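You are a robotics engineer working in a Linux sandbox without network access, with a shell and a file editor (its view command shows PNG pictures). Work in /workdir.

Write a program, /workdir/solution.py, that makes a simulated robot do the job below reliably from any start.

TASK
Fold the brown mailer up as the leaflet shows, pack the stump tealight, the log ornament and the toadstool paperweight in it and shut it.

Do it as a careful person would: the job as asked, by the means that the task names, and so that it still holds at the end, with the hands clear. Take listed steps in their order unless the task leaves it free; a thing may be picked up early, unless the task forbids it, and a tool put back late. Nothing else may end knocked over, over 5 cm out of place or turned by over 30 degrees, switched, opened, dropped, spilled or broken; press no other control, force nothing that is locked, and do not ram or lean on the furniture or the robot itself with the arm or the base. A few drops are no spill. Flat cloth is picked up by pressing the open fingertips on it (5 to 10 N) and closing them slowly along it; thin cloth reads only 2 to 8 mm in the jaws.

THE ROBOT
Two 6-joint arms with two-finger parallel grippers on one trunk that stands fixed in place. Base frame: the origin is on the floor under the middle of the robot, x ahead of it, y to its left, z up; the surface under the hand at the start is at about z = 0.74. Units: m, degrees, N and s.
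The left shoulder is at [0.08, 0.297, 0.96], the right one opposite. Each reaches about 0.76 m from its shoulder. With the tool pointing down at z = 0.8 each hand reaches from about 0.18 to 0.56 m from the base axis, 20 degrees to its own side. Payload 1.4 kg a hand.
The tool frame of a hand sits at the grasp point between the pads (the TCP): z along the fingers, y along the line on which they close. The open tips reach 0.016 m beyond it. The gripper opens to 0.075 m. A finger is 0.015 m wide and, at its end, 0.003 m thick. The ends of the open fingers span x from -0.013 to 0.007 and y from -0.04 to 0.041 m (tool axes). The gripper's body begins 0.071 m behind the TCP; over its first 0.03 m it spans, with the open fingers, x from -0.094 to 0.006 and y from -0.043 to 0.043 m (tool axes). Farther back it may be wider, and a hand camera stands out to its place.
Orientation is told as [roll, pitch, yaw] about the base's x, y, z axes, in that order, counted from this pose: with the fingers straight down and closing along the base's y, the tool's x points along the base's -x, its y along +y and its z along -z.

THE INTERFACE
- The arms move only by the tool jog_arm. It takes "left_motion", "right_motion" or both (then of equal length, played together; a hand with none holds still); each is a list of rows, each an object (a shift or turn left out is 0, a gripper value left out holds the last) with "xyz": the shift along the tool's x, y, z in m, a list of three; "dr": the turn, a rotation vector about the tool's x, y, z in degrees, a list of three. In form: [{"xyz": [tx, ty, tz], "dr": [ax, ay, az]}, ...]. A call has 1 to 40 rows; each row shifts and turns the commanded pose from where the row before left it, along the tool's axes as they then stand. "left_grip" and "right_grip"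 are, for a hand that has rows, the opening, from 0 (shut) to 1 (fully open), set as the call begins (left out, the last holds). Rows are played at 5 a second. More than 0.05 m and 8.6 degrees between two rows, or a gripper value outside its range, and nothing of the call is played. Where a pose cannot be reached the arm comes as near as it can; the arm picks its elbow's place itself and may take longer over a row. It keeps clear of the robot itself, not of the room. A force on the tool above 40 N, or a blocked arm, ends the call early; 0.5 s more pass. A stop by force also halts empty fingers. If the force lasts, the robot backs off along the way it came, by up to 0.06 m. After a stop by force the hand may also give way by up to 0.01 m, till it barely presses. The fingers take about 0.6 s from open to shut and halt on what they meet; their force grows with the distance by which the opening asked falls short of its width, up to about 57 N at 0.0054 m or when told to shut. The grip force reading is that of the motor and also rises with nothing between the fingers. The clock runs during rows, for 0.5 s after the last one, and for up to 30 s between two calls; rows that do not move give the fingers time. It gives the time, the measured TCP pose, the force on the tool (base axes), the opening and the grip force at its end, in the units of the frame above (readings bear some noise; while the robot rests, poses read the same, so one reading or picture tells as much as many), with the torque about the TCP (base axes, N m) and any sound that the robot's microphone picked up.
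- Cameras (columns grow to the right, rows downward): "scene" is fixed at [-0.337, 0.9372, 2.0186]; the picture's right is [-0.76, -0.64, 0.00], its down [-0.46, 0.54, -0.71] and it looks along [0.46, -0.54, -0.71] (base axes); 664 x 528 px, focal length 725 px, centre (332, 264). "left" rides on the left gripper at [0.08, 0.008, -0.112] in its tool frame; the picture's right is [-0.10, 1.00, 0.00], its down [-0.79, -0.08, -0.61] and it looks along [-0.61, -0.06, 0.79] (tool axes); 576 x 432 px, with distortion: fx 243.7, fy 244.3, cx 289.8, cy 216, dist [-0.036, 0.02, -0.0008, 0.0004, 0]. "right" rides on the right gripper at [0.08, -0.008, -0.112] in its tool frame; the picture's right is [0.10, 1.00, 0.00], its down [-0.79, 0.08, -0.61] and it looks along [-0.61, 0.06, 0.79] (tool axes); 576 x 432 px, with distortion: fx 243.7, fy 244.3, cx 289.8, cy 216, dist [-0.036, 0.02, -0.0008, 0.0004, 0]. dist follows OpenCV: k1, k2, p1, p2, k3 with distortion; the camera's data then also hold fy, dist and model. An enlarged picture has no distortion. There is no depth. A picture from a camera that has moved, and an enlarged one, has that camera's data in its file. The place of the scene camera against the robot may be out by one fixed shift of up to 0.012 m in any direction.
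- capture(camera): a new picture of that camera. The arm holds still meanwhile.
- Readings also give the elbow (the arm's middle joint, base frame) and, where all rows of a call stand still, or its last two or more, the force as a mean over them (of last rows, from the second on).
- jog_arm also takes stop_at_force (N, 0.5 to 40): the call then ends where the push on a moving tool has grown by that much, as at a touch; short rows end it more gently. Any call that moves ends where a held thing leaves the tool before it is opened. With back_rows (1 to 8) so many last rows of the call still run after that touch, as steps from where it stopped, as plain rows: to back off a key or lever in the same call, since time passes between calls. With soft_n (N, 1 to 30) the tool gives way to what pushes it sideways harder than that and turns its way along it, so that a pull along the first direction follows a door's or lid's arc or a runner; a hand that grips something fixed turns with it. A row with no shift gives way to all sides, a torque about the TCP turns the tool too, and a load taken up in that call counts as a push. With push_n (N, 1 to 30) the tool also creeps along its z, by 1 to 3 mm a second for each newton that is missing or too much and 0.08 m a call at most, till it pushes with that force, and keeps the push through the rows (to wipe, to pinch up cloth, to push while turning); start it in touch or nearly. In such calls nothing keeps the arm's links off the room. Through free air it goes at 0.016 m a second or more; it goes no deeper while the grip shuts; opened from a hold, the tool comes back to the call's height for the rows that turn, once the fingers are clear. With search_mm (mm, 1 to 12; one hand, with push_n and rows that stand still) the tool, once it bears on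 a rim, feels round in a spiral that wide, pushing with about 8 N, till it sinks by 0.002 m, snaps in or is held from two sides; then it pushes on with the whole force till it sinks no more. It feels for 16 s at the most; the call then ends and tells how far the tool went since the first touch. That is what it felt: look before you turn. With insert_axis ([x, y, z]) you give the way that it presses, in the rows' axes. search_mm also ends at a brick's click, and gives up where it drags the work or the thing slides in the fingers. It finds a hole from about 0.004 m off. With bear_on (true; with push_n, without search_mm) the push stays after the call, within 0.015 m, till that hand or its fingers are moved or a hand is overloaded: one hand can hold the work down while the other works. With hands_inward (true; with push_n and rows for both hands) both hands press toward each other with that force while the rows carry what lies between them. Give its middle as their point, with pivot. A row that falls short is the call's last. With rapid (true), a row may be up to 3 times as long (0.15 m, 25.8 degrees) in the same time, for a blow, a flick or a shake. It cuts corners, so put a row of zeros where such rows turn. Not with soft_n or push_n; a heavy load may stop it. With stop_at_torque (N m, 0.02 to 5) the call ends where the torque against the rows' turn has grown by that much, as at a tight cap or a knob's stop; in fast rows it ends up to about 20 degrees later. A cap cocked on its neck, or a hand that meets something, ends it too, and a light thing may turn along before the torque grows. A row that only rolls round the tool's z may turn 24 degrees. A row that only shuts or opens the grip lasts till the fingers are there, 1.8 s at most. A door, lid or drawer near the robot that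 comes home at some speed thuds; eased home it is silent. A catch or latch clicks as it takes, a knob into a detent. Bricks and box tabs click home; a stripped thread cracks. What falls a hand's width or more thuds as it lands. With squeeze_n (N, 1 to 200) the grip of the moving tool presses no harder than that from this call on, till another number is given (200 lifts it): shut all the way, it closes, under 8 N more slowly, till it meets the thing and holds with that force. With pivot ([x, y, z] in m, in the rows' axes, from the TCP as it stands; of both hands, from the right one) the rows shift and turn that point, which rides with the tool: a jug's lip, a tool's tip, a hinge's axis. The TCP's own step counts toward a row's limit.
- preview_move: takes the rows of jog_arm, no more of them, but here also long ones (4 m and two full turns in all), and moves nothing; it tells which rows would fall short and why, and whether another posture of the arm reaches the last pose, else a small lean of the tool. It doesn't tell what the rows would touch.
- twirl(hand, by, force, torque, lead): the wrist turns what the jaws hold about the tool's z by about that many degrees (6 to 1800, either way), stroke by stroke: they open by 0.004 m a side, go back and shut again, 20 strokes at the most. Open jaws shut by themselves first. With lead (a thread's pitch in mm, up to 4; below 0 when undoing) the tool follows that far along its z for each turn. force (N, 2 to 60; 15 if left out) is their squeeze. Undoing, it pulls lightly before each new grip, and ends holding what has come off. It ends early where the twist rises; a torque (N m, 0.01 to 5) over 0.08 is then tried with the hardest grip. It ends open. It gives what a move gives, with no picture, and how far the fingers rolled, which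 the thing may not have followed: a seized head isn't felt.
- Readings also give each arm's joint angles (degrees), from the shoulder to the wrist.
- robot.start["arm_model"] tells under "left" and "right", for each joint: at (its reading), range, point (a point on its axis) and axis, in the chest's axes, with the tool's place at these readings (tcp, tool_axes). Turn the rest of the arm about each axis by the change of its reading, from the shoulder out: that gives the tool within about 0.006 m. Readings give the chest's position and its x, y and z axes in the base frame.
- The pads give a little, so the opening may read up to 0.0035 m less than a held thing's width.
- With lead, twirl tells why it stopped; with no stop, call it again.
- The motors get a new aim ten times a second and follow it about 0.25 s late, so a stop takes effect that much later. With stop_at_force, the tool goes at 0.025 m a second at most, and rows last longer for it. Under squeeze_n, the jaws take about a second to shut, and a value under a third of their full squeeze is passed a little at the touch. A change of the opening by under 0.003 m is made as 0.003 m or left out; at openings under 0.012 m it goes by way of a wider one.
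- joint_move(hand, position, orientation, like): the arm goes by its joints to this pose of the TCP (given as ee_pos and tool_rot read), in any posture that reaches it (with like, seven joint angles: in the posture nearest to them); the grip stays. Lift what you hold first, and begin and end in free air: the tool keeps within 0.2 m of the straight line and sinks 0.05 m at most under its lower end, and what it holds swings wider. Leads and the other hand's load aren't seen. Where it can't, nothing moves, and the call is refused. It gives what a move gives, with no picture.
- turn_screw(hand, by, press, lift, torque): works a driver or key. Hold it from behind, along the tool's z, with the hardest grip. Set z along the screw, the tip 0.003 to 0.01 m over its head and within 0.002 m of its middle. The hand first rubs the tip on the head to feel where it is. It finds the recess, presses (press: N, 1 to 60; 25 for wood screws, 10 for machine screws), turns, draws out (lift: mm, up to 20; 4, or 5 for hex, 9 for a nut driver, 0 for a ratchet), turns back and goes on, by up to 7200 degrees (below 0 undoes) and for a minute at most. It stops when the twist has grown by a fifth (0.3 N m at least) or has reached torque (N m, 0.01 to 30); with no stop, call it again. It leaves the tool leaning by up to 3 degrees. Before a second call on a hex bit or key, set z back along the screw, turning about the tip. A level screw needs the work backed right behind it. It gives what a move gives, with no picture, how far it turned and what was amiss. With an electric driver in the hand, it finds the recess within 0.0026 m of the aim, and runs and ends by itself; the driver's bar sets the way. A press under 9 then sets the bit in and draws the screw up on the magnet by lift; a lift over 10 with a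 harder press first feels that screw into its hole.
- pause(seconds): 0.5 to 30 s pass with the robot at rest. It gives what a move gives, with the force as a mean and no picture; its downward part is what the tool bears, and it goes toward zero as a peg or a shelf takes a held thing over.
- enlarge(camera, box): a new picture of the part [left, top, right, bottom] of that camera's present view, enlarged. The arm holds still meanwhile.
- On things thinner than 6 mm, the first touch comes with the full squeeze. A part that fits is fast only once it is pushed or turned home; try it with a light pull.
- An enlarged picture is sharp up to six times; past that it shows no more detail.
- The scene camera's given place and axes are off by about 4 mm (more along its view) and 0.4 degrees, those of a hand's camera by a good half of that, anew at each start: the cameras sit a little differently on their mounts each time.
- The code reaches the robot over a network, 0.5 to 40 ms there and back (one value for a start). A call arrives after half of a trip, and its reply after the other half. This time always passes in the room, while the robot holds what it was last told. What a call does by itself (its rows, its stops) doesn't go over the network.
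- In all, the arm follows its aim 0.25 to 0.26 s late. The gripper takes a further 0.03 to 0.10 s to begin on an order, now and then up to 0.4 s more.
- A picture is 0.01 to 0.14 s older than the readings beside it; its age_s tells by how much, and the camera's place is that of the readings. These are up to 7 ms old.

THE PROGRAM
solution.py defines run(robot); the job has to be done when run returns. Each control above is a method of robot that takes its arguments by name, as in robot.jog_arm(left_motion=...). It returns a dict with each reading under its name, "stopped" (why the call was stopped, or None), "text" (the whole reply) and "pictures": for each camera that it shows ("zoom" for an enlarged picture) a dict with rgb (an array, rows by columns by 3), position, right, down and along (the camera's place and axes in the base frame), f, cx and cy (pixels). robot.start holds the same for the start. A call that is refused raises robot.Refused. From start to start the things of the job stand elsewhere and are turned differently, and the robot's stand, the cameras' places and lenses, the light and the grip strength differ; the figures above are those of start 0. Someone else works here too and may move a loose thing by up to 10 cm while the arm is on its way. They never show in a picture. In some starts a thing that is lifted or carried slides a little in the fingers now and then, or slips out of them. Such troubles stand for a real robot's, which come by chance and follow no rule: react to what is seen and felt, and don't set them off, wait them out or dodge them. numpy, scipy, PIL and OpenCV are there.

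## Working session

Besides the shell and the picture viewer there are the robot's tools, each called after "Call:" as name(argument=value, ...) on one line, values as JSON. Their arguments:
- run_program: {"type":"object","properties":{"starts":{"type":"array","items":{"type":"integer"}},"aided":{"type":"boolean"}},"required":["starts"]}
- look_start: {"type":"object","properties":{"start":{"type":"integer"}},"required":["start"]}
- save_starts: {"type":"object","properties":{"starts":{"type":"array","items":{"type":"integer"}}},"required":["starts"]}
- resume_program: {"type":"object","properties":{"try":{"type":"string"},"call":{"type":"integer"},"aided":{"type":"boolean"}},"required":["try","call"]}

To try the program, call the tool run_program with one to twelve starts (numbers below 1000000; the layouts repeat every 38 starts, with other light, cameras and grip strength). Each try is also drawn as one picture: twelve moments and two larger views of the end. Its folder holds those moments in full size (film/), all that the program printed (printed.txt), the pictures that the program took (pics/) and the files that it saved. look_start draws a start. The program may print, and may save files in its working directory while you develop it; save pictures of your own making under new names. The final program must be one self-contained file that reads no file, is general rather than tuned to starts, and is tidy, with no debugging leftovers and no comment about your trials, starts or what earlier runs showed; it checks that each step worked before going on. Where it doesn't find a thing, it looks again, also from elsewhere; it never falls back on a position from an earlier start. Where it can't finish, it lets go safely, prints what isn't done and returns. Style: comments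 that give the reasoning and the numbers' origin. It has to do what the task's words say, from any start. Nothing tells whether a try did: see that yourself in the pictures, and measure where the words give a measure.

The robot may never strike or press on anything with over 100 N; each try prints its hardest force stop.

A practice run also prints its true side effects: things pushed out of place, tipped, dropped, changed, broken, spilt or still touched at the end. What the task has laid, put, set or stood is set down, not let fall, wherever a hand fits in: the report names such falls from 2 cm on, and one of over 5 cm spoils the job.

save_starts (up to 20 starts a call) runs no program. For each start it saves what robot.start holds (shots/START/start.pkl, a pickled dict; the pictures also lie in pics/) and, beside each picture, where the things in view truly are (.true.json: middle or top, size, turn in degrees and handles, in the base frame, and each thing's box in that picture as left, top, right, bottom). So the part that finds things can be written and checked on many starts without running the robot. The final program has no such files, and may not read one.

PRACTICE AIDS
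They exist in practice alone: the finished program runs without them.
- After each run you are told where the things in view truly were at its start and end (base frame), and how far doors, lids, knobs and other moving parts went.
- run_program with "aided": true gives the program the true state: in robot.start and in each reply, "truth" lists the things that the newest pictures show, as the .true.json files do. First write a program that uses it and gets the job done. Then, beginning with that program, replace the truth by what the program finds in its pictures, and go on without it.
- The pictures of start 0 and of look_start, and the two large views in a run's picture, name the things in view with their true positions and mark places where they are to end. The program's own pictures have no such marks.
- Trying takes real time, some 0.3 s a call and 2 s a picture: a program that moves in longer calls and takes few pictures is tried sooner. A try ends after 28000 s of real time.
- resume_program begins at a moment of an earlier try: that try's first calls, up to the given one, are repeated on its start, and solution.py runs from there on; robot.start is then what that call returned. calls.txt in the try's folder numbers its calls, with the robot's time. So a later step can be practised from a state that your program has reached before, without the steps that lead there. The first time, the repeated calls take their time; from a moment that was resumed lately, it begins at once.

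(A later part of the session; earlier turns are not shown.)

Call:
run_program(starts=[22,26,20,5,3,8,15,29,7,10], aided=true)

```text
start 22: the program ran to its end; ended at 740 s after 489 calls; force stops 0; side effects: none; picture: runs/057_start22/film.png
truly, at the start (base frame, m): brown mailer middle [0.407, 0.004, 0.741], turned -101.0 degrees; stump tealight middle [0.324, 0.222, 0.75], turned 47.0 degrees; brown mailer inside top [0.411, 0.003, 0.743], turned -101.0 degrees; log ornament middle [0.447, 0.277, 0.75], turned -112.0 degrees; toadstool paperweight middle [0.598, -0.297, 0.75], turned -25.0 degrees; brown mailer left front ear middle [0.348, 0.131, 0.741], turned to -0.0 degrees (shut 90.0, open 0.0); brown mailer right front ear middle [0.304, -0.092, 0.741], turned to -0.0 degrees (shut 90.0, open 0.0); brown mailer front wall middle [0.325, 0.02, 0.741], turned to 0.0 degrees (shut 90.0, open 0.0); brown mailer left outer wall middle [0.43, 0.125, 0.741], turned to -0.0 degrees (shut 90.0, open 0.0); brown mailer left wall top middle [0.437, 0.157, 0.741], turned to 0.0 degrees (shut 90.0, open 0.0); brown mailer left inner wall middle [0.443, 0.189, 0.741], turned to 0.0 degrees (shut 90.0, open 0.0); brown mailer right outer wall middle [0.383, -0.117, 0.741], turned to -0.0 degrees (shut 90.0, open 0.0); brown mailer right wall top middle [0.377, -0.149, 0.741], turned to 0.0 degrees (shut 90.0, open 0.0); brown mailer right inner wall middle [0.371, -0.181, 0.741], turned to 0.0 degrees (shut 90.0, open 0.0); brown mailer left back ear middle [0.509, 0.1, 0.741], turned to 0.0 degrees (shut 90.0, open 0.0); brown mailer right back ear middle [0.466, -0.123, 0.741], turned to 0.0 degrees (shut 90.0, open 0.0)
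truly, at the end (base frame, m): brown mailer middle [0.421, -0.002, 0.741], turned -88.0 degrees; brown mailer left wall top middle [0.418, 0.088, 0.801], turned to 86.2 degrees (shut 90.0, open 0.0); brown mailer right wall top middle [0.425, -0.092, 0.801], turned to 79.9 degrees (shut 90.0, open 0.0); brown mailer left outer wall middle [0.417, 0.091, 0.771], turned to 89.5 degrees (shut 90.0, open 0.0); brown mailer left inner wall middle [0.418, 0.084, 0.772], turned to 93.1 degrees (shut 90.0, open 0.0); brown mailer left lid wing middle [0.419, 0.078, 0.777], turned to 94.5 degrees (shut 90.0, open 0.0); brown mailer right front ear middle [0.395, -0.093, 0.77], turned to 89.5 degrees (shut 90.0, open 0.0); brown mailer right outer wall middle [0.425, -0.095, 0.771], turned to 89.6 degrees (shut 90.0, open 0.0); brown mailer right inner wall middle [0.425, -0.088, 0.773], turned to 99.3 degrees (shut 90.0, open 0.0); brown mailer right lid wing middle [0.426, -0.082, 0.777], turned to 95.4 degrees (shut 90.0, open 0.0); brown mailer lid middle [0.422, -0.002, 0.798], turned to 91.2 degrees (shut 90.0, open 0.0); brown mailer front wall middle [0.367, -0.004, 0.771], turned to 89.2 degrees (shut 90.0, open 0.0); brown mailer tuck flap middle [0.37, -0.004, 0.77], turned to 88.3 degrees (shut 90.0, open 0.0); brown mailer back wall middle [0.475, 0.0, 0.771], turned to 91.2 degrees (shut 90.0, open 0.0)
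truly, parts that move: brown mailer left front ear turns from 90 (shut) to 0 (open) degrees: -0 at the start, -46.6 to 172 on the way, 89.5 at the end; brown mailer right front ear turns from 90 (shut) to 0 (open) degrees: -0 at the start, -46.6 to 172 on the way, 89.5 at the end; brown mailer front wall turns from 90 (shut) to 0 (open) degrees: 0 at the start, -0.1 to 152.5 on the way, 89.2 at the end; brown mailer left outer wall turns from 90 (shut) to 0 (open) degrees: -0 at the start, -0 to 95.3 on the way, 89.5 at the end; brown mailer left wall top turns from 90 (shut) to 0 (open) degrees: 0 at the start, -0.1 to 98 on the way, 86.2 at the end; brown mailer left inner wall turns from 90 (shut) to 0 (open) degrees: 0 at the start, 0 to 112.5 on the way, 93.1 at the end; brown mailer right outer wall turns from 90 (shut) to 0 (open) degrees: -0 at the start, -0.5 to 94.3 on the way, 89.6 at the end; brown mailer right wall top turns from 90 (shut) to 0 (open) degrees: 0 at the start, 0 to 87.9 on the way, 79.9 at the end

start 26: the program ran to its end; ended at 719 s after 499 calls; force stops 0; side effects: none; picture: runs/057_start26/film.png
truly, at the start (base frame, m): brown mailer middle [0.385, 0.05, 0.741], turned -97.0 degrees; stump tealight middle [0.339, 0.505, 0.75], turned -36.0 degrees; brown mailer inside top [0.389, 0.05, 0.743], turned -97.0 degrees; log ornament middle [0.329, 0.342, 0.75], turned -90.0 degrees; toadstool paperweight middle [0.46, -0.2, 0.75], turned 174.0 degrees; resin scale middle [0.43, -0.67, 0.887], turned -90.0 degrees; brown mailer left front ear middle [0.317, 0.172, 0.741], turned to -0.0 degrees (shut 90.0, open 0.0); brown mailer left inner wall middle [0.407, 0.237, 0.741], turned to 0.0 degrees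 (shut 90.0, open 0.0); brown mailer left wall top middle [0.403, 0.205, 0.741], turned to 0.0 degrees (shut 90.0, open 0.0); brown mailer left outer wall middle [0.399, 0.172, 0.741], turned to -0.0 degrees (shut 90.0, open 0.0); brown mailer front wall middle [0.302, 0.06, 0.741], turned to 0.0 degrees (shut 90.0, open 0.0); brown mailer left back ear middle [0.48, 0.153, 0.741], turned to 0.0 degrees (shut 90.0, open 0.0); brown mailer right inner wall middle [0.363, -0.137, 0.741], turned to 0.0 degrees (shut 90.0, open 0.0); brown mailer right wall top middle [0.367, -0.105, 0.741], turned to 0.0 degrees (shut 90.0, open 0.0); brown mailer back wall middle [0.468, 0.04, 0.741], turned to -0.0 degrees (shut 90.0, open 0.0); brown mailer left lid wing middle [0.562, 0.134, 0.741], turned to 0.0 degrees (shut 90.0, open 0.0)
truly, at the end (base frame, m): brown mailer middle [0.306, 0.055, 0.741], turned -135.0 degrees; stump tealight middle [0.351, 0.063, 0.753], turned 143.0 degrees; brown mailer inside top [0.309, 0.052, 0.743], turned -135.0 degrees; log ornament middle [0.31, 0.05, 0.753], turned 134.0 degrees; toadstool paperweight middle [0.282, 0.019, 0.753], turned -179.0 degrees; brown mailer right lid wing middle [0.26, -0.012, 0.843], turned to 95.2 degrees (shut 90.0, open 0.0); brown mailer left lid wing middle [0.373, 0.101, 0.843], turned to 94.5 degrees (shut 90.0, open 0.0); brown mailer left wall top middle [0.369, 0.119, 0.801], turned to 83.2 degrees (shut 90.0, open 0.0); brown mailer tuck flap middle [0.302, 0.059, 0.91], turned to 47.0 degrees (shut 90.0, open 0.0); brown mailer lid middle [0.331, 0.03, 0.85], turned to 18.2 degrees (shut 90.0, open 0.0); brown mailer left front ear middle [0.348, 0.14, 0.77], turned to 89.5 degrees (shut 90.0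, open 0.0); brown mailer right wall top middle [0.242, -0.009, 0.801], turned to 82.4 degrees (shut 90.0, open 0.0); brown mailer left outer wall middle [0.372, 0.121, 0.771], turned to 89.6 degrees (shut 90.0, open 0.0); brown mailer right outer wall middle [0.24, -0.011, 0.771], turned to 89.6 degrees (shut 90.0, open 0.0); brown mailer right inner wall middle [0.245, -0.006, 0.772], turned to 96.8 degrees (shut 90.0, open 0.0); brown mailer back wall middle [0.344, 0.017, 0.771], turned to 91.2 degrees (shut 90.0, open 0.0)
truly, parts that move: brown mailer left front ear turns from 90 (shut) to 0 (open) degrees: -0 at the start, -37.3 to 172 on the way, 89.5 at the end; brown mailer left inner wall turns from 90 (shut) to 0 (open) degrees: 0 at the start, 0 to 111.5 on the way, 96 at the end; brown mailer left wall top turns from 90 (shut) to 0 (open) degrees: 0 at the start, -0.1 to 98.4 on the way, 83.2 at the end; brown mailer left outer wall turns from 90 (shut) to 0 (open) degrees: -0 at the start, -0 to 93.8 on the way, 89.6 at the end; brown mailer front wall turns from 90 (shut) to 0 (open) degrees: 0 at the start, -0.1 to 149.7 on the way, 90 at the end; brown mailer left back ear turns from 90 (shut) to 0 (open) degrees: 0 at the start, -44.2 to 172 on the way, 89.5 at the end; brown mailer right inner wall turns from 90 (shut) to 0 (open) degrees: 0 at the start, 0 to 112.7 on the way, 96.8 at the end; brown mailer right wall top turns from 90 (shut) to 0 (open) degrees: 0 at the start, 0 to 84.7 on the way, 82.4 at the end
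FAILED shut the lid

start 20: the program ran to its end; ended at 189 s after 192 calls; force stops 2, the hardest at 40 N; side effects: none; picture: runs/057_start20/film.png
truly, at the start (base frame, m): brown mailer middle [0.405, 0.087, 0.741], turned -84.0 degrees; stump tealight middle [0.617, 0.336, 0.75], turned -89.0 degrees; brown mailer inside top [0.409, 0.088, 0.743], turned -84.0 degrees; log ornament middle [0.492, 0.313, 0.75], turned 100.0 degrees; toadstool paperweight middle [0.406, -0.281, 0.75], turned 74.0 degrees; brown mailer right front ear middle [0.336, -0.035, 0.741], turned to -0.0 degrees (shut 90.0, open 0.0); brown mailer left front ear middle [0.311, 0.191, 0.741], turned to -0.0 degrees (shut 90.0, open 0.0); brown mailer left outer wall middle [0.391, 0.21, 0.741], turned to -0.0 degrees (shut 90.0, open 0.0); brown mailer left wall top middle [0.388, 0.242, 0.741], turned to 0.0 degrees (shut 90.0, open 0.0); brown mailer left inner wall middle [0.384, 0.274, 0.741], turned to 0.0 degrees (shut 90.0, open 0.0); brown mailer front wall middle [0.322, 0.078, 0.741], turned to 0.0 degrees (shut 90.0, open 0.0); brown mailer right outer wall middle [0.418, -0.035, 0.741], turned to -0.0 degrees (shut 90.0, open 0.0); brown mailer right wall top middle [0.422, -0.068, 0.741], turned to 0.0 degrees (shut 90.0, open 0.0); brown mailer left back ear middle [0.474, 0.209, 0.741], turned to 0.0 degrees (shut 90.0, open 0.0); brown mailer right inner wall middle [0.425, -0.1, 0.741], turned to 0.0 degrees (shut 90.0, open 0.0); brown mailer back wall middle [0.488, 0.096, 0.741], turned to -0.0 degrees (shut 90.0, open 0.0)
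truly, at the end (base frame, m): brown mailer middle [0.382, -0.036, 0.742], turned -5.0 degrees; stump tealight middle [0.617, 0.336, 0.75], turned -89.0 degrees; brown mailer inside top [0.382, -0.032, 0.743], turned -5.0 degrees; log ornament middle [0.488, 0.354, 0.75], turned 100.0 degrees; toadstool paperweight middle [0.406, -0.365, 0.75], turned 74.0 degrees; brown mailer tuck flap middle [0.404, 0.206, 0.741], turned to 0.0 degrees (shut 90.0, open 0.0); brown mailer lid middle [0.397, 0.129, 0.742], turned to 0.0 degrees (shut 90.0, open 0.0); brown mailer left lid wing middle [0.293, 0.138, 0.742], turned to 0.1 degrees (shut 90.0, open 0.0); brown mailer back wall middle [0.389, 0.047, 0.742], turned to -0.1 degrees (shut 90.0, open 0.0); brown mailer right lid wing middle [0.5, 0.12, 0.742], turned to 0.2 degrees (shut 90.0, open 0.0); brown mailer front wall middle [0.374, -0.119, 0.741], turned to 0.0 degrees (shut 90.0, open 0.0); brown mailer left back ear middle [0.276, 0.056, 0.742], turned to 0.1 degrees (shut 90.0, open 0.0); brown mailer right front ear middle [0.487, -0.128, 0.742], turned to 0.1 degrees (shut 90.0, open 0.0); brown mailer left front ear middle [0.261, -0.108, 0.742], turned to 0.1 degrees (shut 90.0, open 0.0); brown mailer right back ear middle [0.502, 0.035, 0.742], turned to 0.1 degrees (shut 90.0, open 0.0); brown mailer left outer wall middle [0.259, -0.025, 0.741], turned to -0.6 degrees (shut 90.0, open 0.0)
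truly, parts that move: brown mailer right front ear turns from 90 (shut) to 0 (open) degrees: -0 at the start, -0 to 0.1 on the way, 0.1 at the end; brown mailer left front ear turns from 90 (shut) to 0 (open) degrees: -0 at the start, -0 to 0.1 on the way, 0.1 at the end; brown mailer left outer wall turns from 90 (shut) to 0 (open) degrees: -0 at the start, -0.7 to -0 on the way, -0.6 at the end; brown mailer left wall top turns from 90 (shut) to 0 (open) degrees: 0 at the start, 0 to 0 on the way, 0 at the end; brown mailer left inner wall turns from 90 (shut) to 0 (open) degrees: 0 at the start, 0 to 0.1 on the way, 0.1 at the end; brown mailer front wall turns from 90 (shut) to 0 (open) degrees: 0 at the start, 0 to 0.1 on the way, 0 at the end; brown mailer right outer wall turns from 90 (shut) to 0 (open) degrees: -0 at the start, -0 to 0.1 on the way, 0.1 at the end; brown mailer right wall top turns from 90 (shut) to 0 (open) degrees: 0 at the start, -0.2 to 0 on the way, -0.2 at the end
FAILED move the mailer to where both arms reach it

start 5: the program ran to its end; ended at 904 s after 667 calls; force stops 0; side effects: none; picture: runs/057_start5/film.png
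truly, at the start (base frame, m): brown mailer middle [0.431, 0.027, 0.741], turned -107.0 degrees; stump tealight middle [0.391, 0.279, 0.75], turned -1.0 degrees; brown mailer inside top [0.435, 0.026, 0.743], turned -107.0 degrees; log ornament middle [0.63, 0.201, 0.75], turned -147.0 degrees; toadstool paperweight middle [0.419, -0.331, 0.75], turned -12.0 degrees; brown mailer right inner wall middle [0.375, -0.152, 0.741], turned to 0.0 degrees (shut 90.0, open 0.0); brown mailer right front ear middle [0.319, -0.057, 0.741], turned to -0.0 degrees (shut 90.0, open 0.0); brown mailer right wall top middle [0.385, -0.121, 0.741], turned to 0.0 degrees (shut 90.0, open 0.0); brown mailer right outer wall middle [0.395, -0.09, 0.741], turned to -0.0 degrees (shut 90.0, open 0.0); brown mailer right back ear middle [0.476, -0.106, 0.741], turned to 0.0 degrees (shut 90.0, open 0.0); brown mailer front wall middle [0.352, 0.052, 0.741], turned to 0.0 degrees (shut 90.0, open 0.0); brown mailer back wall middle [0.511, 0.002, 0.741], turned to -0.0 degrees (shut 90.0, open 0.0); brown mailer right lid wing middle [0.559, -0.121, 0.741], turned to 0.0 degrees (shut 90.0, open 0.0); brown mailer left front ear middle [0.387, 0.16, 0.741], turned to -0.0 degrees (shut 90.0, open 0.0); brown mailer lid middle [0.589, -0.022, 0.741], turned to -0.0 degrees (shut 90.0, open 0.0); brown mailer left outer wall middle [0.468, 0.145, 0.741], turned to -0.0 degrees (shut 90.0, open 0.0)
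truly, at the end (base frame, m): brown mailer middle [0.339, 0.037, 0.741], turned 109.0 degrees; stump tealight middle [0.346, -0.004, 0.753], turned 144.0 degrees; brown mailer inside top [0.335, 0.035, 0.743], turned 109.0 degrees; log ornament middle [0.33, 0.031, 0.753], turned 22.0 degrees; toadstool paperweight middle [0.324, 0.072, 0.753], turned -107.0 degrees; brown mailer left lid wing middle [0.337, -0.049, 0.852], turned to 93.7 degrees (shut 90.0, open 0.0); brown mailer left wall top middle [0.367, -0.049, 0.801], turned to 87.7 degrees (shut 90.0, open 0.0); brown mailer tuck flap middle [0.312, 0.028, 0.923], turned to 42.3 degrees (shut 90.0, open 0.0); brown mailer right lid wing middle [0.285, 0.103, 0.852], turned to 95.6 degrees (shut 90.0, open 0.0); brown mailer lid middle [0.29, 0.021, 0.853], turned to 4.2 degrees (shut 90.0, open 0.0); brown mailer left outer wall middle [0.368, -0.052, 0.771], turned to 89.5 degrees (shut 90.0, open 0.0); brown mailer left inner wall middle [0.366, -0.045, 0.772], turned to 91.6 degrees (shut 90.0, open 0.0); brown mailer right wall top middle [0.31, 0.122, 0.801], turned to 82.8 degrees (shut 90.0, open 0.0); brown mailer left front ear middle [0.396, -0.039, 0.77], turned to 89.5 degrees (shut 90.0, open 0.0); brown mailer right outer wall middle [0.309, 0.125, 0.771], turned to 89.6 degrees (shut 90.0, open 0.0); brown mailer back wall middle [0.287, 0.019, 0.771], turned to 89.6 degrees (shut 90.0, open 0.0)
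truly, parts that move: brown mailer right inner wall turns from 90 (shut) to 0 (open) degrees: 0 at the start, 0 to 110.7 on the way, 96.5 at the end; brown mailer right front ear turns from 90 (shut) to 0 (open) degrees: -0 at the start, -33 to 172 on the way, 89.5 at the end; brown mailer right wall top turns from 90 (shut) to 0 (open) degrees: 0 at the start, 0 to 98.8 on the way, 82.8 at the end; brown mailer right outer wall turns from 90 (shut) to 0 (open) degrees: -0 at the start, -0.1 to 96.3 on the way, 89.6 at the end; brown mailer right back ear turns from 90 (shut) to 0 (open) degrees: 0 at the start, -67.9 to 168.4 on the way, 89.5 at the end; brown mailer front wall turns from 90 (shut) to 0 (open) degrees: 0 at the start, -0.1 to 148.6 on the way, 89.7 at the end; brown mailer back wall turns from 90 (shut) to 0 (open) degrees: -0 at the start, -0 to 158.4 on the way, 89.6 at the end; brown mailer right lid wing turns from 90 (shut) to 0 (open) degrees: 0 at the start, 0 to 172 on the way, 95.6 at the end
FAILED move the mailer to where both arms reach it

start 3: the program ran to its end; ended at 871 s after 608 calls; force stops 1, the hardest at 40 N; side effects: none; picture: runs/057_start3/film.png
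truly, at the start (base frame, m): brown mailer middle [0.379, -0.12, 0.741], turned -118.0 degrees; stump tealight middle [0.267, 0.058, 0.75], turned 12.0 degrees; brown mailer inside top [0.383, -0.122, 0.743], turned -118.0 degrees; log ornament middle [0.314, 0.325, 0.75], turned 37.0 degrees; toadstool paperweight middle [0.33, -0.46, 0.75], turned -46.0 degrees; brown mailer left front ear middle [0.361, 0.019, 0.741], turned to -0.0 degrees (shut 90.0, open 0.0); brown mailer right outer wall middle [0.321, -0.228, 0.741], turned to -0.0 degrees (shut 90.0, open 0.0); brown mailer right back ear middle [0.398, -0.259, 0.741], turned to 0.0 degrees (shut 90.0, open 0.0); brown mailer right wall top middle [0.306, -0.257, 0.741], turned to 0.0 degrees (shut 90.0, open 0.0); brown mailer right inner wall middle [0.29, -0.286, 0.741], turned to 0.0 degrees (shut 90.0, open 0.0); brown mailer back wall middle [0.453, -0.16, 0.741], turned to -0.0 degrees (shut 90.0, open 0.0); brown mailer left wall top middle [0.453, 0.017, 0.741], turned to 0.0 degrees (shut 90.0, open 0.0); brown mailer left outer wall middle [0.437, -0.012, 0.741], turned to -0.0 degrees (shut 90.0, open 0.0); brown mailer left inner wall middle [0.468, 0.046, 0.741], turned to 0.0 degrees (shut 90.0, open 0.0); brown mailer right front ear middle [0.253, -0.181, 0.741], turned to -0.0 degrees (shut 90.0, open 0.0); brown mailer front wall middle [0.306, -0.081, 0.741], turned to 0.0 degrees (shut 90.0, open 0.0)
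truly, at the end (base frame, m): brown mailer middle [0.432, 0.0, 0.742], turned -94.0 degrees; brown mailer left wall top middle [0.439, 0.09, 0.8], turned to 95.0 degrees (shut 90.0, open 0.0); brown mailer right wall top middle [0.425, -0.09, 0.801], turned to 80.7 degrees (shut 90.0, open 0.0); brown mailer left lid wing middle [0.436, 0.08, 0.785], turned to 94.8 degrees (shut 90.0, open 0.0); brown mailer left outer wall middle [0.439, 0.093, 0.771], turned to 89.6 degrees (shut 90.0, open 0.0); brown mailer left inner wall middle [0.438, 0.086, 0.771], turned to 85.1 degrees (shut 90.0, open 0.0); brown mailer right lid wing middle [0.423, -0.08, 0.785], turned to 95.2 degrees (shut 90.0, open 0.0); brown mailer right outer wall middle [0.424, -0.093, 0.771], turned to 89.6 degrees (shut 90.0, open 0.0); brown mailer right inner wall middle [0.425, -0.086, 0.773], turned to 98.5 degrees (shut 90.0, open 0.0); brown mailer lid middle [0.432, 0.0, 0.806], turned to 82.7 degrees (shut 90.0, open 0.0); brown mailer tuck flap middle [0.381, 0.004, 0.786], turned to 96.2 degrees (shut 90.0, open 0.0); brown mailer front wall middle [0.378, 0.004, 0.771], turned to 89.5 degrees (shut 90.0, open 0.0); brown mailer back wall middle [0.485, -0.004, 0.771], turned to 91.1 degrees (shut 90.0, open 0.0); mailer leaflet middle [0.707, 0.044, 0.873], turned -76.0 degrees
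truly, parts that move: brown mailer left front ear turns from 90 (shut) to 0 (open) degrees: -0 at the start, -37.6 to 172 on the way, 89.5 at the end; brown mailer right outer wall turns from 90 (shut) to 0 (open) degrees: -0 at the start, -0 to 94.9 on the way, 89.6 at the end; brown mailer right back ear turns from 90 (shut) to 0 (open) degrees: 0 at the start, -50 to 165.4 on the way, 89.5 at the end; brown mailer right wall top turns from 90 (shut) to 0 (open) degrees: 0 at the start, -11 to 88.4 on the way, 80.7 at the end; brown mailer right inner wall turns from 90 (shut) to 0 (open) degrees: 0 at the start, -1.4 to 110.9 on the way, 98.5 at the end; brown mailer back wall turns from 90 (shut) to 0 (open) degrees: -0 at the start, -0 to 152.9 on the way, 91.1 at the end; brown mailer left wall top turns from 90 (shut) to 0 (open) degrees: 0 at the start, -0.4 to 98.6 on the way, 95 at the end; brown mailer left outer wall turns from 90 (shut) to 0 (open) degrees: -0 at the start, -0 to 92 on the way, 89.6 at the end

start 8: the program ran to its end; ended at 743 s after 530 calls; force stops 2, the hardest at 40 N; side effects: none; picture: runs/057_start8/film.png
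truly, at the start (base frame, m): brown mailer middle [0.365, 0.035, 0.741], turned -84.0 degrees; stump tealight middle [0.314, 0.386, 0.75], turned 125.0 degrees; brown mailer inside top [0.369, 0.035, 0.743], turned -84.0 degrees; log ornament middle [0.247, 0.288, 0.75], turned 57.0 degrees; toadstool paperweight middle [0.338, -0.29, 0.75], turned -94.0 degrees; brown mailer right front ear middle [0.295, -0.087, 0.741], turned to -0.0 degrees (shut 90.0, open 0.0); brown mailer front wall middle [0.282, 0.026, 0.741], turned to 0.0 degrees (shut 90.0, open 0.0); brown mailer right outer wall middle [0.377, -0.088, 0.741], turned to -0.0 degrees (shut 90.0, open 0.0); brown mailer right wall top middle [0.381, -0.12, 0.741], turned to 0.0 degrees (shut 90.0, open 0.0); brown mailer right inner wall middle [0.384, -0.152, 0.741], turned to 0.0 degrees (shut 90.0, open 0.0); brown mailer left front ear middle [0.271, 0.139, 0.741], turned to -0.0 degrees (shut 90.0, open 0.0); brown mailer left wall top middle [0.349, 0.19, 0.741], turned to 0.0 degrees (shut 90.0, open 0.0); brown mailer left inner wall middle [0.345, 0.222, 0.741], turned to 0.0 degrees (shut 90.0, open 0.0); brown mailer left outer wall middle [0.352, 0.157, 0.741], turned to -0.0 degrees (shut 90.0, open 0.0); brown mailer right back ear middle [0.458, -0.07, 0.741], turned to 0.0 degrees (shut 90.0, open 0.0); brown mailer back wall middle [0.448, 0.043, 0.741], turned to -0.0 degrees (shut 90.0, open 0.0)
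truly, at the end (base frame, m): brown mailer middle [0.439, -0.001, 0.741], turned -89.0 degrees; brown mailer left wall top middle [0.437, 0.089, 0.801], turned to 83.5 degrees (shut 90.0, open 0.0); brown mailer right wall top middle [0.441, -0.091, 0.801], turned to 82.0 degrees (shut 90.0, open 0.0); brown mailer left outer wall middle [0.436, 0.092, 0.771], turned to 89.6 degrees (shut 90.0, open 0.0); brown mailer left front ear middle [0.406, 0.088, 0.77], turned to 89.5 degrees (shut 90.0, open 0.0); brown mailer right front ear middle [0.41, -0.092, 0.77], turned to 89.5 degrees (shut 90.0, open 0.0); brown mailer right outer wall middle [0.441, -0.095, 0.771], turned to 89.6 degrees (shut 90.0, open 0.0); brown mailer left inner wall middle [0.437, 0.085, 0.772], turned to 95.8 degrees (shut 90.0, open 0.0); brown mailer left lid wing middle [0.438, 0.079, 0.777], turned to 94.5 degrees (shut 90.0, open 0.0); brown mailer right inner wall middle [0.441, -0.088, 0.772], turned to 97.3 degrees (shut 90.0, open 0.0); brown mailer right lid wing middle [0.441, -0.081, 0.777], turned to 95.3 degrees (shut 90.0, open 0.0); brown mailer lid middle [0.439, -0.001, 0.798], turned to 91.2 degrees (shut 90.0, open 0.0); brown mailer front wall middle [0.384, -0.003, 0.771], turned to 89.2 degrees (shut 90.0, open 0.0); brown mailer tuck flap middle [0.387, -0.003, 0.77], turned to 88.3 degrees (shut 90.0, open 0.0); brown mailer back wall middle [0.492, 0.0, 0.771], turned to 91.2 degrees (shut 90.0, open 0.0); mailer leaflet middle [0.76, 0.081, 0.873], turned -93.0 degrees
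truly, parts that move: brown mailer right front ear turns from 90 (shut) to 0 (open) degrees: -0 at the start, -24.1 to 172 on the way, 89.5 at the end; brown mailer front wall turns from 90 (shut) to 0 (open) degrees: 0 at the start, -0.2 to 145.8 on the way, 89.2 at the end; brown mailer right outer wall turns from 90 (shut) to 0 (open) degrees: -0 at the start, -0 to 96.9 on the way, 89.6 at the end; brown mailer right wall top turns from 90 (shut) to 0 (open) degrees: 0 at the start, -0.1 to 96.2 on the way, 82 at the end; brown mailer right inner wall turns from 90 (shut) to 0 (open) degrees: 0 at the start, -0.2 to 111.7 on the way, 97.3 at the end; brown mailer left front ear turns from 90 (shut) to 0 (open) degrees: -0 at the start, -24.1 to 172 on the way, 89.5 at the end; brown mailer left wall top turns from 90 (shut) to 0 (open) degrees: 0 at the start, -5.1 to 98.7 on the way, 83.5 at the end; brown mailer left inner wall turns from 90 (shut) to 0 (open) degrees: 0 at the start, -0.6 to 110.9 on the way, 95.8 at the end

start 15: the program ran to its end; ended at 694 s after 467 calls; force stops 4, the hardest at 40 N; side effects: none; picture: runs/057_start15/film.png
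truly, at the start (base frame, m): brown mailer middle [0.475, 0.193, 0.741], turned -102.0 degrees; stump tealight middle [0.489, 0.47, 0.75], turned -13.0 degrees; brown mailer inside top [0.479, 0.192, 0.743], turned -102.0 degrees; log ornament middle [0.513, 0.558, 0.75], turned 96.0 degrees; toadstool paperweight middle [0.595, -0.112, 0.75], turned 138.0 degrees; brown mailer right front ear middle [0.371, 0.099, 0.741], turned to -0.0 degrees (shut 90.0, open 0.0); brown mailer right inner wall middle [0.436, 0.009, 0.741], turned to 0.0 degrees (shut 90.0, open 0.0); brown mailer right wall top middle [0.442, 0.04, 0.741], turned to 0.0 degrees (shut 90.0, open 0.0); brown mailer right outer wall middle [0.449, 0.073, 0.741], turned to -0.0 degrees (shut 90.0, open 0.0); brown mailer left front ear middle [0.418, 0.321, 0.741], turned to -0.0 degrees (shut 90.0, open 0.0); brown mailer front wall middle [0.393, 0.21, 0.741], turned to 0.0 degrees (shut 90.0, open 0.0); brown mailer right back ear middle [0.531, 0.065, 0.741], turned to 0.0 degrees (shut 90.0, open 0.0); brown mailer left inner wall middle [0.514, 0.377, 0.741], turned to 0.0 degrees (shut 90.0, open 0.0); brown mailer left wall top middle [0.507, 0.345, 0.741], turned to 0.0 degrees (shut 90.0, open 0.0); brown mailer left outer wall middle [0.5, 0.313, 0.741], turned to -0.0 degrees (shut 90.0, open 0.0); brown mailer back wall middle [0.557, 0.175, 0.741], turned to -0.0 degrees (shut 90.0, open 0.0)
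truly, at the end (base frame, m): brown mailer middle [0.475, 0.002, 0.741], turned -98.0 degrees; stump tealight middle [0.506, 0.037, 0.753], turned -69.0 degrees; brown mailer inside top [0.479, 0.001, 0.743], turned -98.0 degrees; log ornament middle [0.479, 0.0, 0.753], turned -9.0 degrees; toadstool paperweight middle [0.545, -0.308, 0.75], turned 138.0 degrees; brown mailer right lid wing middle [0.517, -0.108, 0.853], turned to 1.3 degrees (shut 90.0, open 0.0); brown mailer right wall top middle [0.463, -0.088, 0.801], turned to 81.6 degrees (shut 90.0, open 0.0); brown mailer left wall top middle [0.487, 0.091, 0.8], turned to 92.9 degrees (shut 90.0, open 0.0); brown mailer left lid wing middle [0.545, 0.097, 0.853], turned to 0.1 degrees (shut 90.0, open 0.0); brown mailer right outer wall middle [0.462, -0.091, 0.771], turned to 89.6 degrees (shut 90.0, open 0.0); brown mailer left outer wall middle [0.487, 0.094, 0.771], turned to 89.5 degrees (shut 90.0, open 0.0); brown mailer right inner wall middle [0.463, -0.084, 0.773], turned to 97.6 degrees (shut 90.0, open 0.0); brown mailer left inner wall middle [0.486, 0.087, 0.771], turned to 86.4 degrees (shut 90.0, open 0.0); brown mailer front wall middle [0.421, 0.009, 0.771], turned to 89.7 degrees (shut 90.0, open 0.0); brown mailer tuck flap middle [0.534, -0.006, 0.931], turned to 0.5 degrees (shut 90.0, open 0.0); brown mailer lid middle [0.531, -0.006, 0.853], turned to -1.5 degrees (shut 90.0, open 0.0)
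truly, parts that move: brown mailer right front ear turns from 90 (shut) to 0 (open) degrees: -0 at the start, -29.7 to 172 on the way, 89.5 at the end; brown mailer right inner wall turns from 90 (shut) to 0 (open) degrees: 0 at the start, 0 to 116.1 on the way, 97.6 at the end; brown mailer right wall top turns from 90 (shut) to 0 (open) degrees: 0 at the start, 0 to 91.6 on the way, 81.6 at the end; brown mailer right outer wall turns from 90 (shut) to 0 (open) degrees: -0 at the start, -0.1 to 95.6 on the way, 89.6 at the end; brown mailer left front ear turns from 90 (shut) to 0 (open) degrees: -0 at the start, -29.7 to 172 on the way, 89.5 at the end; brown mailer front wall turns from 90 (shut) to 0 (open) degrees: 0 at the start, -0.1 to 147.8 on the way, 89.7 at the end; brown mailer right back ear turns from 90 (shut) to 0 (open) degrees: 0 at the start, -47.8 to 164.3 on the way, 89.5 at the end; brown mailer left inner wall turns from 90 (shut) to 0 (open) degrees: 0 at the start, 0 to 113.7 on the way, 86.4 at the end
FAILED find the stump tealight

start 29: the program ran to its end; ended at 766 s after 534 calls; force stops 0; side effects: stump tealight was let fall 3 cm into its place; picture: runs/057_start29/film.png
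truly, at the start (base frame, m): brown mailer middle [0.401, -0.056, 0.741], turned -80.0 degrees; stump tealight middle [0.538, 0.193, 0.75], turned -144.0 degrees; brown mailer inside top [0.405, -0.056, 0.743], turned -80.0 degrees; log ornament middle [0.516, 0.333, 0.75], turned -136.0 degrees; toadstool paperweight middle [0.597, -0.314, 0.75], turned -68.0 degrees; brown mailer front wall middle [0.319, -0.071, 0.741], turned to -0.0 degrees (shut 90.0, open 0.0); brown mailer left inner wall middle [0.368, 0.129, 0.741], turned to 0.0 degrees (shut 90.0, open 0.0); brown mailer left wall top middle [0.374, 0.097, 0.741], turned to 0.0 degrees (shut 90.0, open 0.0); brown mailer right front ear middle [0.339, -0.183, 0.741], turned to -0.0 degrees (shut 90.0, open 0.0); brown mailer left front ear middle [0.3, 0.041, 0.741], turned to -0.0 degrees (shut 90.0, open 0.0); brown mailer left outer wall middle [0.379, 0.065, 0.741], turned to -0.0 degrees (shut 90.0, open 0.0); brown mailer right outer wall middle [0.422, -0.178, 0.741], turned to -0.0 degrees (shut 90.0, open 0.0); brown mailer right wall top middle [0.428, -0.21, 0.741], turned to 0.0 degrees (shut 90.0, open 0.0); brown mailer left back ear middle [0.462, 0.07, 0.741], turned to 0.0 degrees (shut 90.0, open 0.0); brown mailer right inner wall middle [0.433, -0.242, 0.741], turned to 0.0 degrees (shut 90.0, open 0.0); brown mailer back wall middle [0.483, -0.042, 0.741], turned to -0.0 degrees (shut 90.0, open 0.0)
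truly, at the end (base frame, m): brown mailer middle [0.365, -0.012, 0.741], turned -106.0 degrees; stump tealight middle [0.391, 0.026, 0.753], turned 136.0 degrees; brown mailer inside top [0.369, -0.013, 0.743], turned -106.0 degrees; log ornament middle [0.369, -0.017, 0.753], turned 163.0 degrees; toadstool paperweight middle [0.378, -0.059, 0.753], turned -42.0 degrees; brown mailer right lid wing middle [0.343, -0.089, 0.818], turned to 94.2 degrees (shut 90.0, open 0.0); brown mailer right wall top middle [0.341, -0.098, 0.801], turned to 79.3 degrees (shut 90.0, open 0.0); brown mailer left lid wing middle [0.387, 0.066, 0.818], turned to 94.7 degrees (shut 90.0, open 0.0); brown mailer left wall top middle [0.39, 0.075, 0.801], turned to 84.0 degrees (shut 90.0, open 0.0); brown mailer right outer wall middle [0.34, -0.101, 0.771], turned to 89.6 degrees (shut 90.0, open 0.0); brown mailer right inner wall middle [0.342, -0.095, 0.773], turned to 99.9 degrees (shut 90.0, open 0.0); brown mailer tuck flap middle [0.315, 0.003, 0.865], turned to 46.8 degrees (shut 90.0, open 0.0); brown mailer left outer wall middle [0.391, 0.078, 0.771], turned to 89.6 degrees (shut 90.0, open 0.0); brown mailer left inner wall middle [0.389, 0.072, 0.772], turned to 95.3 degrees (shut 90.0, open 0.0); brown mailer lid middle [0.379, -0.015, 0.834], turned to 49.9 degrees (shut 90.0, open 0.0); brown mailer front wall middle [0.313, 0.003, 0.771], turned to 89.9 degrees (shut 90.0, open 0.0)
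truly, parts that move: brown mailer front wall turns from 90 (shut) to 0 (open) degrees: -0 at the start, -0 to 149.5 on the way, 89.9 at the end; brown mailer left inner wall turns from 90 (shut) to 0 (open) degrees: 0 at the start, 0 to 108.1 on the way, 95.3 at the end; brown mailer left wall top turns from 90 (shut) to 0 (open) degrees: 0 at the start, 0 to 99.1 on the way, 84 at the end; brown mailer right front ear turns from 90 (shut) to 0 (open) degrees: -0 at the start, -36.7 to 172 on the way, 89.5 at the end; brown mailer left front ear turns from 90 (shut) to 0 (open) degrees: -0 at the start, -36.7 to 171.4 on the way, 89.5 at the end; brown mailer left outer wall turns from 90 (shut) to 0 (open) degrees: -0 at the start, -0.2 to 95 on the way, 89.6 at the end; brown mailer right outer wall turns from 90 (shut) to 0 (open) degrees: -0 at the start, -0 to 94.8 on the way, 89.6 at the end; brown mailer right wall top turns from 90 (shut) to 0 (open) degrees: 0 at the start, 0 to 85.7 on the way, 79.3 at the end
FAILED shut the lid

start 7: the program ran to its end; ended at 731 s after 508 calls; force stops 1, the hardest at 40 N; side effects: mailer left roll is still touched; picture: runs/057_start7/film.png
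truly, at the start (base frame, m): brown mailer middle [0.275, 0.159, 0.741], turned -118.0 degrees; stump tealight middle [0.494, 0.328, 0.75], turned -33.0 degrees; brown mailer inside top [0.279, 0.157, 0.743], turned -118.0 degrees; log ornament middle [0.381, 0.455, 0.75], turned -158.0 degrees; toadstool paperweight middle [0.313, -0.093, 0.75], turned 3.0 degrees; brown mailer left inner wall middle [0.363, 0.325, 0.741], turned to 0.0 degrees (shut 90.0, open 0.0); brown mailer left wall top middle [0.348, 0.296, 0.741], turned to 0.0 degrees (shut 90.0, open 0.0); brown mailer right back ear middle [0.294, 0.02, 0.741], turned to 0.0 degrees (shut 90.0, open 0.0); brown mailer left front ear middle [0.256, 0.297, 0.741], turned to -0.0 degrees (shut 90.0, open 0.0); brown mailer left outer wall middle [0.333, 0.267, 0.741], turned to -0.0 degrees (shut 90.0, open 0.0); brown mailer right outer wall middle [0.217, 0.05, 0.741], turned to -0.0 degrees (shut 90.0, open 0.0); brown mailer right wall top middle [0.202, 0.021, 0.741], turned to 0.0 degrees (shut 90.0, open 0.0); brown mailer right inner wall middle [0.187, -0.008, 0.741], turned to 0.0 degrees (shut 90.0, open 0.0); brown mailer right lid wing middle [0.373, -0.011, 0.741], turned to 0.0 degrees (shut 90.0, open 0.0); brown mailer back wall middle [0.349, 0.119, 0.741], turned to -0.0 degrees (shut 90.0, open 0.0); brown mailer right front ear middle [0.149, 0.097, 0.741], turned to -0.0 degrees (shut 90.0, open 0.0)
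truly, at the end (base frame, m): brown mailer middle [0.325, 0.294, 0.829], turned -126.0 degrees; brown mailer left wall top middle [0.345, 0.301, 0.934], turned to 89.4 degrees (shut 90.0, open 0.0); brown mailer left lid wing middle [0.348, 0.312, 0.912], turned to 94.5 degrees (shut 90.0, open 0.0); brown mailer left outer wall middle [0.354, 0.323, 0.918], turned to 89.5 degrees (shut 90.0, open 0.0); brown mailer left inner wall middle [0.351, 0.319, 0.913], turned to 89.9 degrees (shut 90.0, open 0.0); brown mailer left front ear middle [0.326, 0.336, 0.919], turned to 89.5 degrees (shut 90.0, open 0.0); brown mailer lid middle [0.311, 0.253, 0.866], turned to 91.0 degrees (shut 90.0, open 0.0); brown mailer tuck flap middle [0.272, 0.296, 0.855], turned to 88.6 degrees (shut 90.0, open 0.0); brown mailer front wall middle [0.27, 0.297, 0.855], turned to 89.3 degrees (shut 90.0, open 0.0); brown mailer back wall middle [0.365, 0.249, 0.84], turned to 91.0 degrees (shut 90.0, open 0.0); brown mailer right lid wing middle [0.285, 0.224, 0.79], turned to 89.6 degrees (shut 90.0, open 0.0); brown mailer right wall top middle [0.275, 0.203, 0.8], turned to 82.9 degrees (shut 90.0, open 0.0); brown mailer right inner wall middle [0.284, 0.225, 0.784], turned to 96.9 degrees (shut 90.0, open 0.0); brown mailer right outer wall middle [0.281, 0.222, 0.778], turned to 89.6 degrees (shut 90.0, open 0.0); mailer leaflet middle [0.704, 0.05, 0.873], turned -91.0 degrees
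truly, parts that move: brown mailer left inner wall turns from 90 (shut) to 0 (open) degrees: 0 at the start, 0 to 107.9 on the way, 89.9 at the end; brown mailer left wall top turns from 90 (shut) to 0 (open) degrees: 0 at the start, -0.1 to 98.8 on the way, 89.4 at the end; brown mailer right back ear turns from 90 (shut) to 0 (open) degrees: 0 at the start, -53.8 to 165.1 on the way, 89.5 at the end; brown mailer left front ear turns from 90 (shut) to 0 (open) degrees: -0 at the start, -38.2 to 172 on the way, 89.5 at the end; brown mailer left outer wall turns from 90 (shut) to 0 (open) degrees: -0 at the start, -0 to 95.2 on the way, 89.5 at the end; brown mailer right outer wall turns from 90 (shut) to 0 (open) degrees: -0 at the start, -0 to 95.6 on the way, 89.6 at the end; brown mailer right wall top turns from 90 (shut) to 0 (open) degrees: 0 at the start, -3 to 93.6 on the way, 82.9 at the end; brown mailer right inner wall turns from 90 (shut) to 0 (open) degrees: 0 at the start, -0.4 to 110.9 on the way, 96.9 at the end
FAILED make out how the mailer lies

start 10: the program ran to its end; ended at 672 s after 459 calls; force stops 0; side effects: stump tealight was let fall 3 cm into its place; picture: runs/057_start10/film.png
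truly, at the start (base frame, m): brown mailer middle [0.339, 0.117, 0.741], turned -109.0 degrees; stump tealight middle [0.455, 0.406, 0.75], turned -11.0 degrees; brown mailer inside top [0.343, 0.115, 0.743], turned -109.0 degrees; log ornament middle [0.63, 0.299, 0.75], turned -104.0 degrees; toadstool paperweight middle [0.478, -0.321, 0.75], turned 94.0 degrees; brown mailer left front ear middle [0.297, 0.251, 0.741], turned to -0.0 degrees (shut 90.0, open 0.0); brown mailer left outer wall middle [0.378, 0.233, 0.741], turned to -0.0 degrees (shut 90.0, open 0.0); brown mailer left wall top middle [0.389, 0.264, 0.741], turned to 0.0 degrees (shut 90.0, open 0.0); brown mailer front wall middle [0.26, 0.143, 0.741], turned to -0.0 degrees (shut 90.0, open 0.0); brown mailer left inner wall middle [0.399, 0.295, 0.741], turned to 0.0 degrees (shut 90.0, open 0.0); brown mailer right inner wall middle [0.279, -0.062, 0.741], turned to 0.0 degrees (shut 90.0, open 0.0); brown mailer right wall top middle [0.289, -0.031, 0.741], turned to 0.0 degrees (shut 90.0, open 0.0); brown mailer right outer wall middle [0.299, 0.0, 0.741], turned to -0.0 degrees (shut 90.0, open 0.0); brown mailer left back ear middle [0.453, 0.198, 0.741], turned to 0.0 degrees (shut 90.0, open 0.0); brown mailer right front ear middle [0.225, 0.035, 0.741], turned to -0.0 degrees (shut 90.0, open 0.0); brown mailer right back ear middle [0.38, -0.017, 0.741], turned to 0.0 degrees (shut 90.0, open 0.0)
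truly, at the end (base frame, m): brown mailer left wall top middle [0.424, 0.103, 0.801], turned to 87.9 degrees (shut 90.0, open 0.0); brown mailer right wall top middle [0.44, -0.076, 0.801], turned to 83.4 degrees (shut 90.0, open 0.0); brown mailer left outer wall middle [0.424, 0.107, 0.771], turned to 89.5 degrees (shut 90.0, open 0.0); brown mailer left front ear middle [0.394, 0.101, 0.77], turned to 89.5 degrees (shut 90.0, open 0.0); brown mailer left lid wing middle [0.426, 0.094, 0.777], turned to 93.1 degrees (shut 90.0, open 0.0); brown mailer left inner wall middle [0.425, 0.1, 0.772], turned to 91.4 degrees (shut 90.0, open 0.0); brown mailer right outer wall middle [0.441, -0.08, 0.771], turned to 89.6 degrees (shut 90.0, open 0.0); brown mailer right inner wall middle [0.44, -0.072, 0.772], turned to 95.9 degrees (shut 90.0, open 0.0); brown mailer right lid wing middle [0.44, -0.066, 0.777], turned to 94.6 degrees (shut 90.0, open 0.0); brown mailer lid middle [0.433, 0.014, 0.798], turned to 91.2 degrees (shut 90.0, open 0.0); brown mailer front wall middle [0.378, 0.009, 0.771], turned to 89.2 degrees (shut 90.0, open 0.0); brown mailer tuck flap middle [0.381, 0.009, 0.77], turned to 88.3 degrees (shut 90.0, open 0.0); brown mailer back wall middle [0.485, 0.018, 0.771], turned to 91.2 degrees (shut 90.0, open 0.0); mailer leaflet middle [0.795, 0.182, 0.873], turned -84.0 degrees
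truly, parts that move: brown mailer left front ear turns from 90 (shut) to 0 (open) degrees: -0 at the start, -54.4 to 172 on the way, 89.5 at the end; brown mailer left outer wall turns from 90 (shut) to 0 (open) degrees: -0 at the start, -0 to 93 on the way, 89.5 at the end; brown mailer left wall top turns from 90 (shut) to 0 (open) degrees: 0 at the start, -0.1 to 98.5 on the way, 87.9 at the end; brown mailer front wall turns from 90 (shut) to 0 (open) degrees: -0 at the start, -0.1 to 154.5 on the way, 89.2 at the end; brown mailer left inner wall turns from 90 (shut) to 0 (open) degrees: 0 at the start, 0 to 111.3 on the way, 91.4 at the end; brown mailer right inner wall turns from 90 (shut) to 0 (open) degrees: 0 at the start, 0 to 111.3 on the way, 95.9 at the end; brown mailer right wall top turns from 90 (shut) to 0 (open) degrees: 0 at the start, 0 to 92.5 on the way, 83.4 at the end; brown mailer right outer wall turns from 90 (shut) to 0 (open) degrees: -0 at the start, -0 to 94.3 on the way, 89.6 at the end
```

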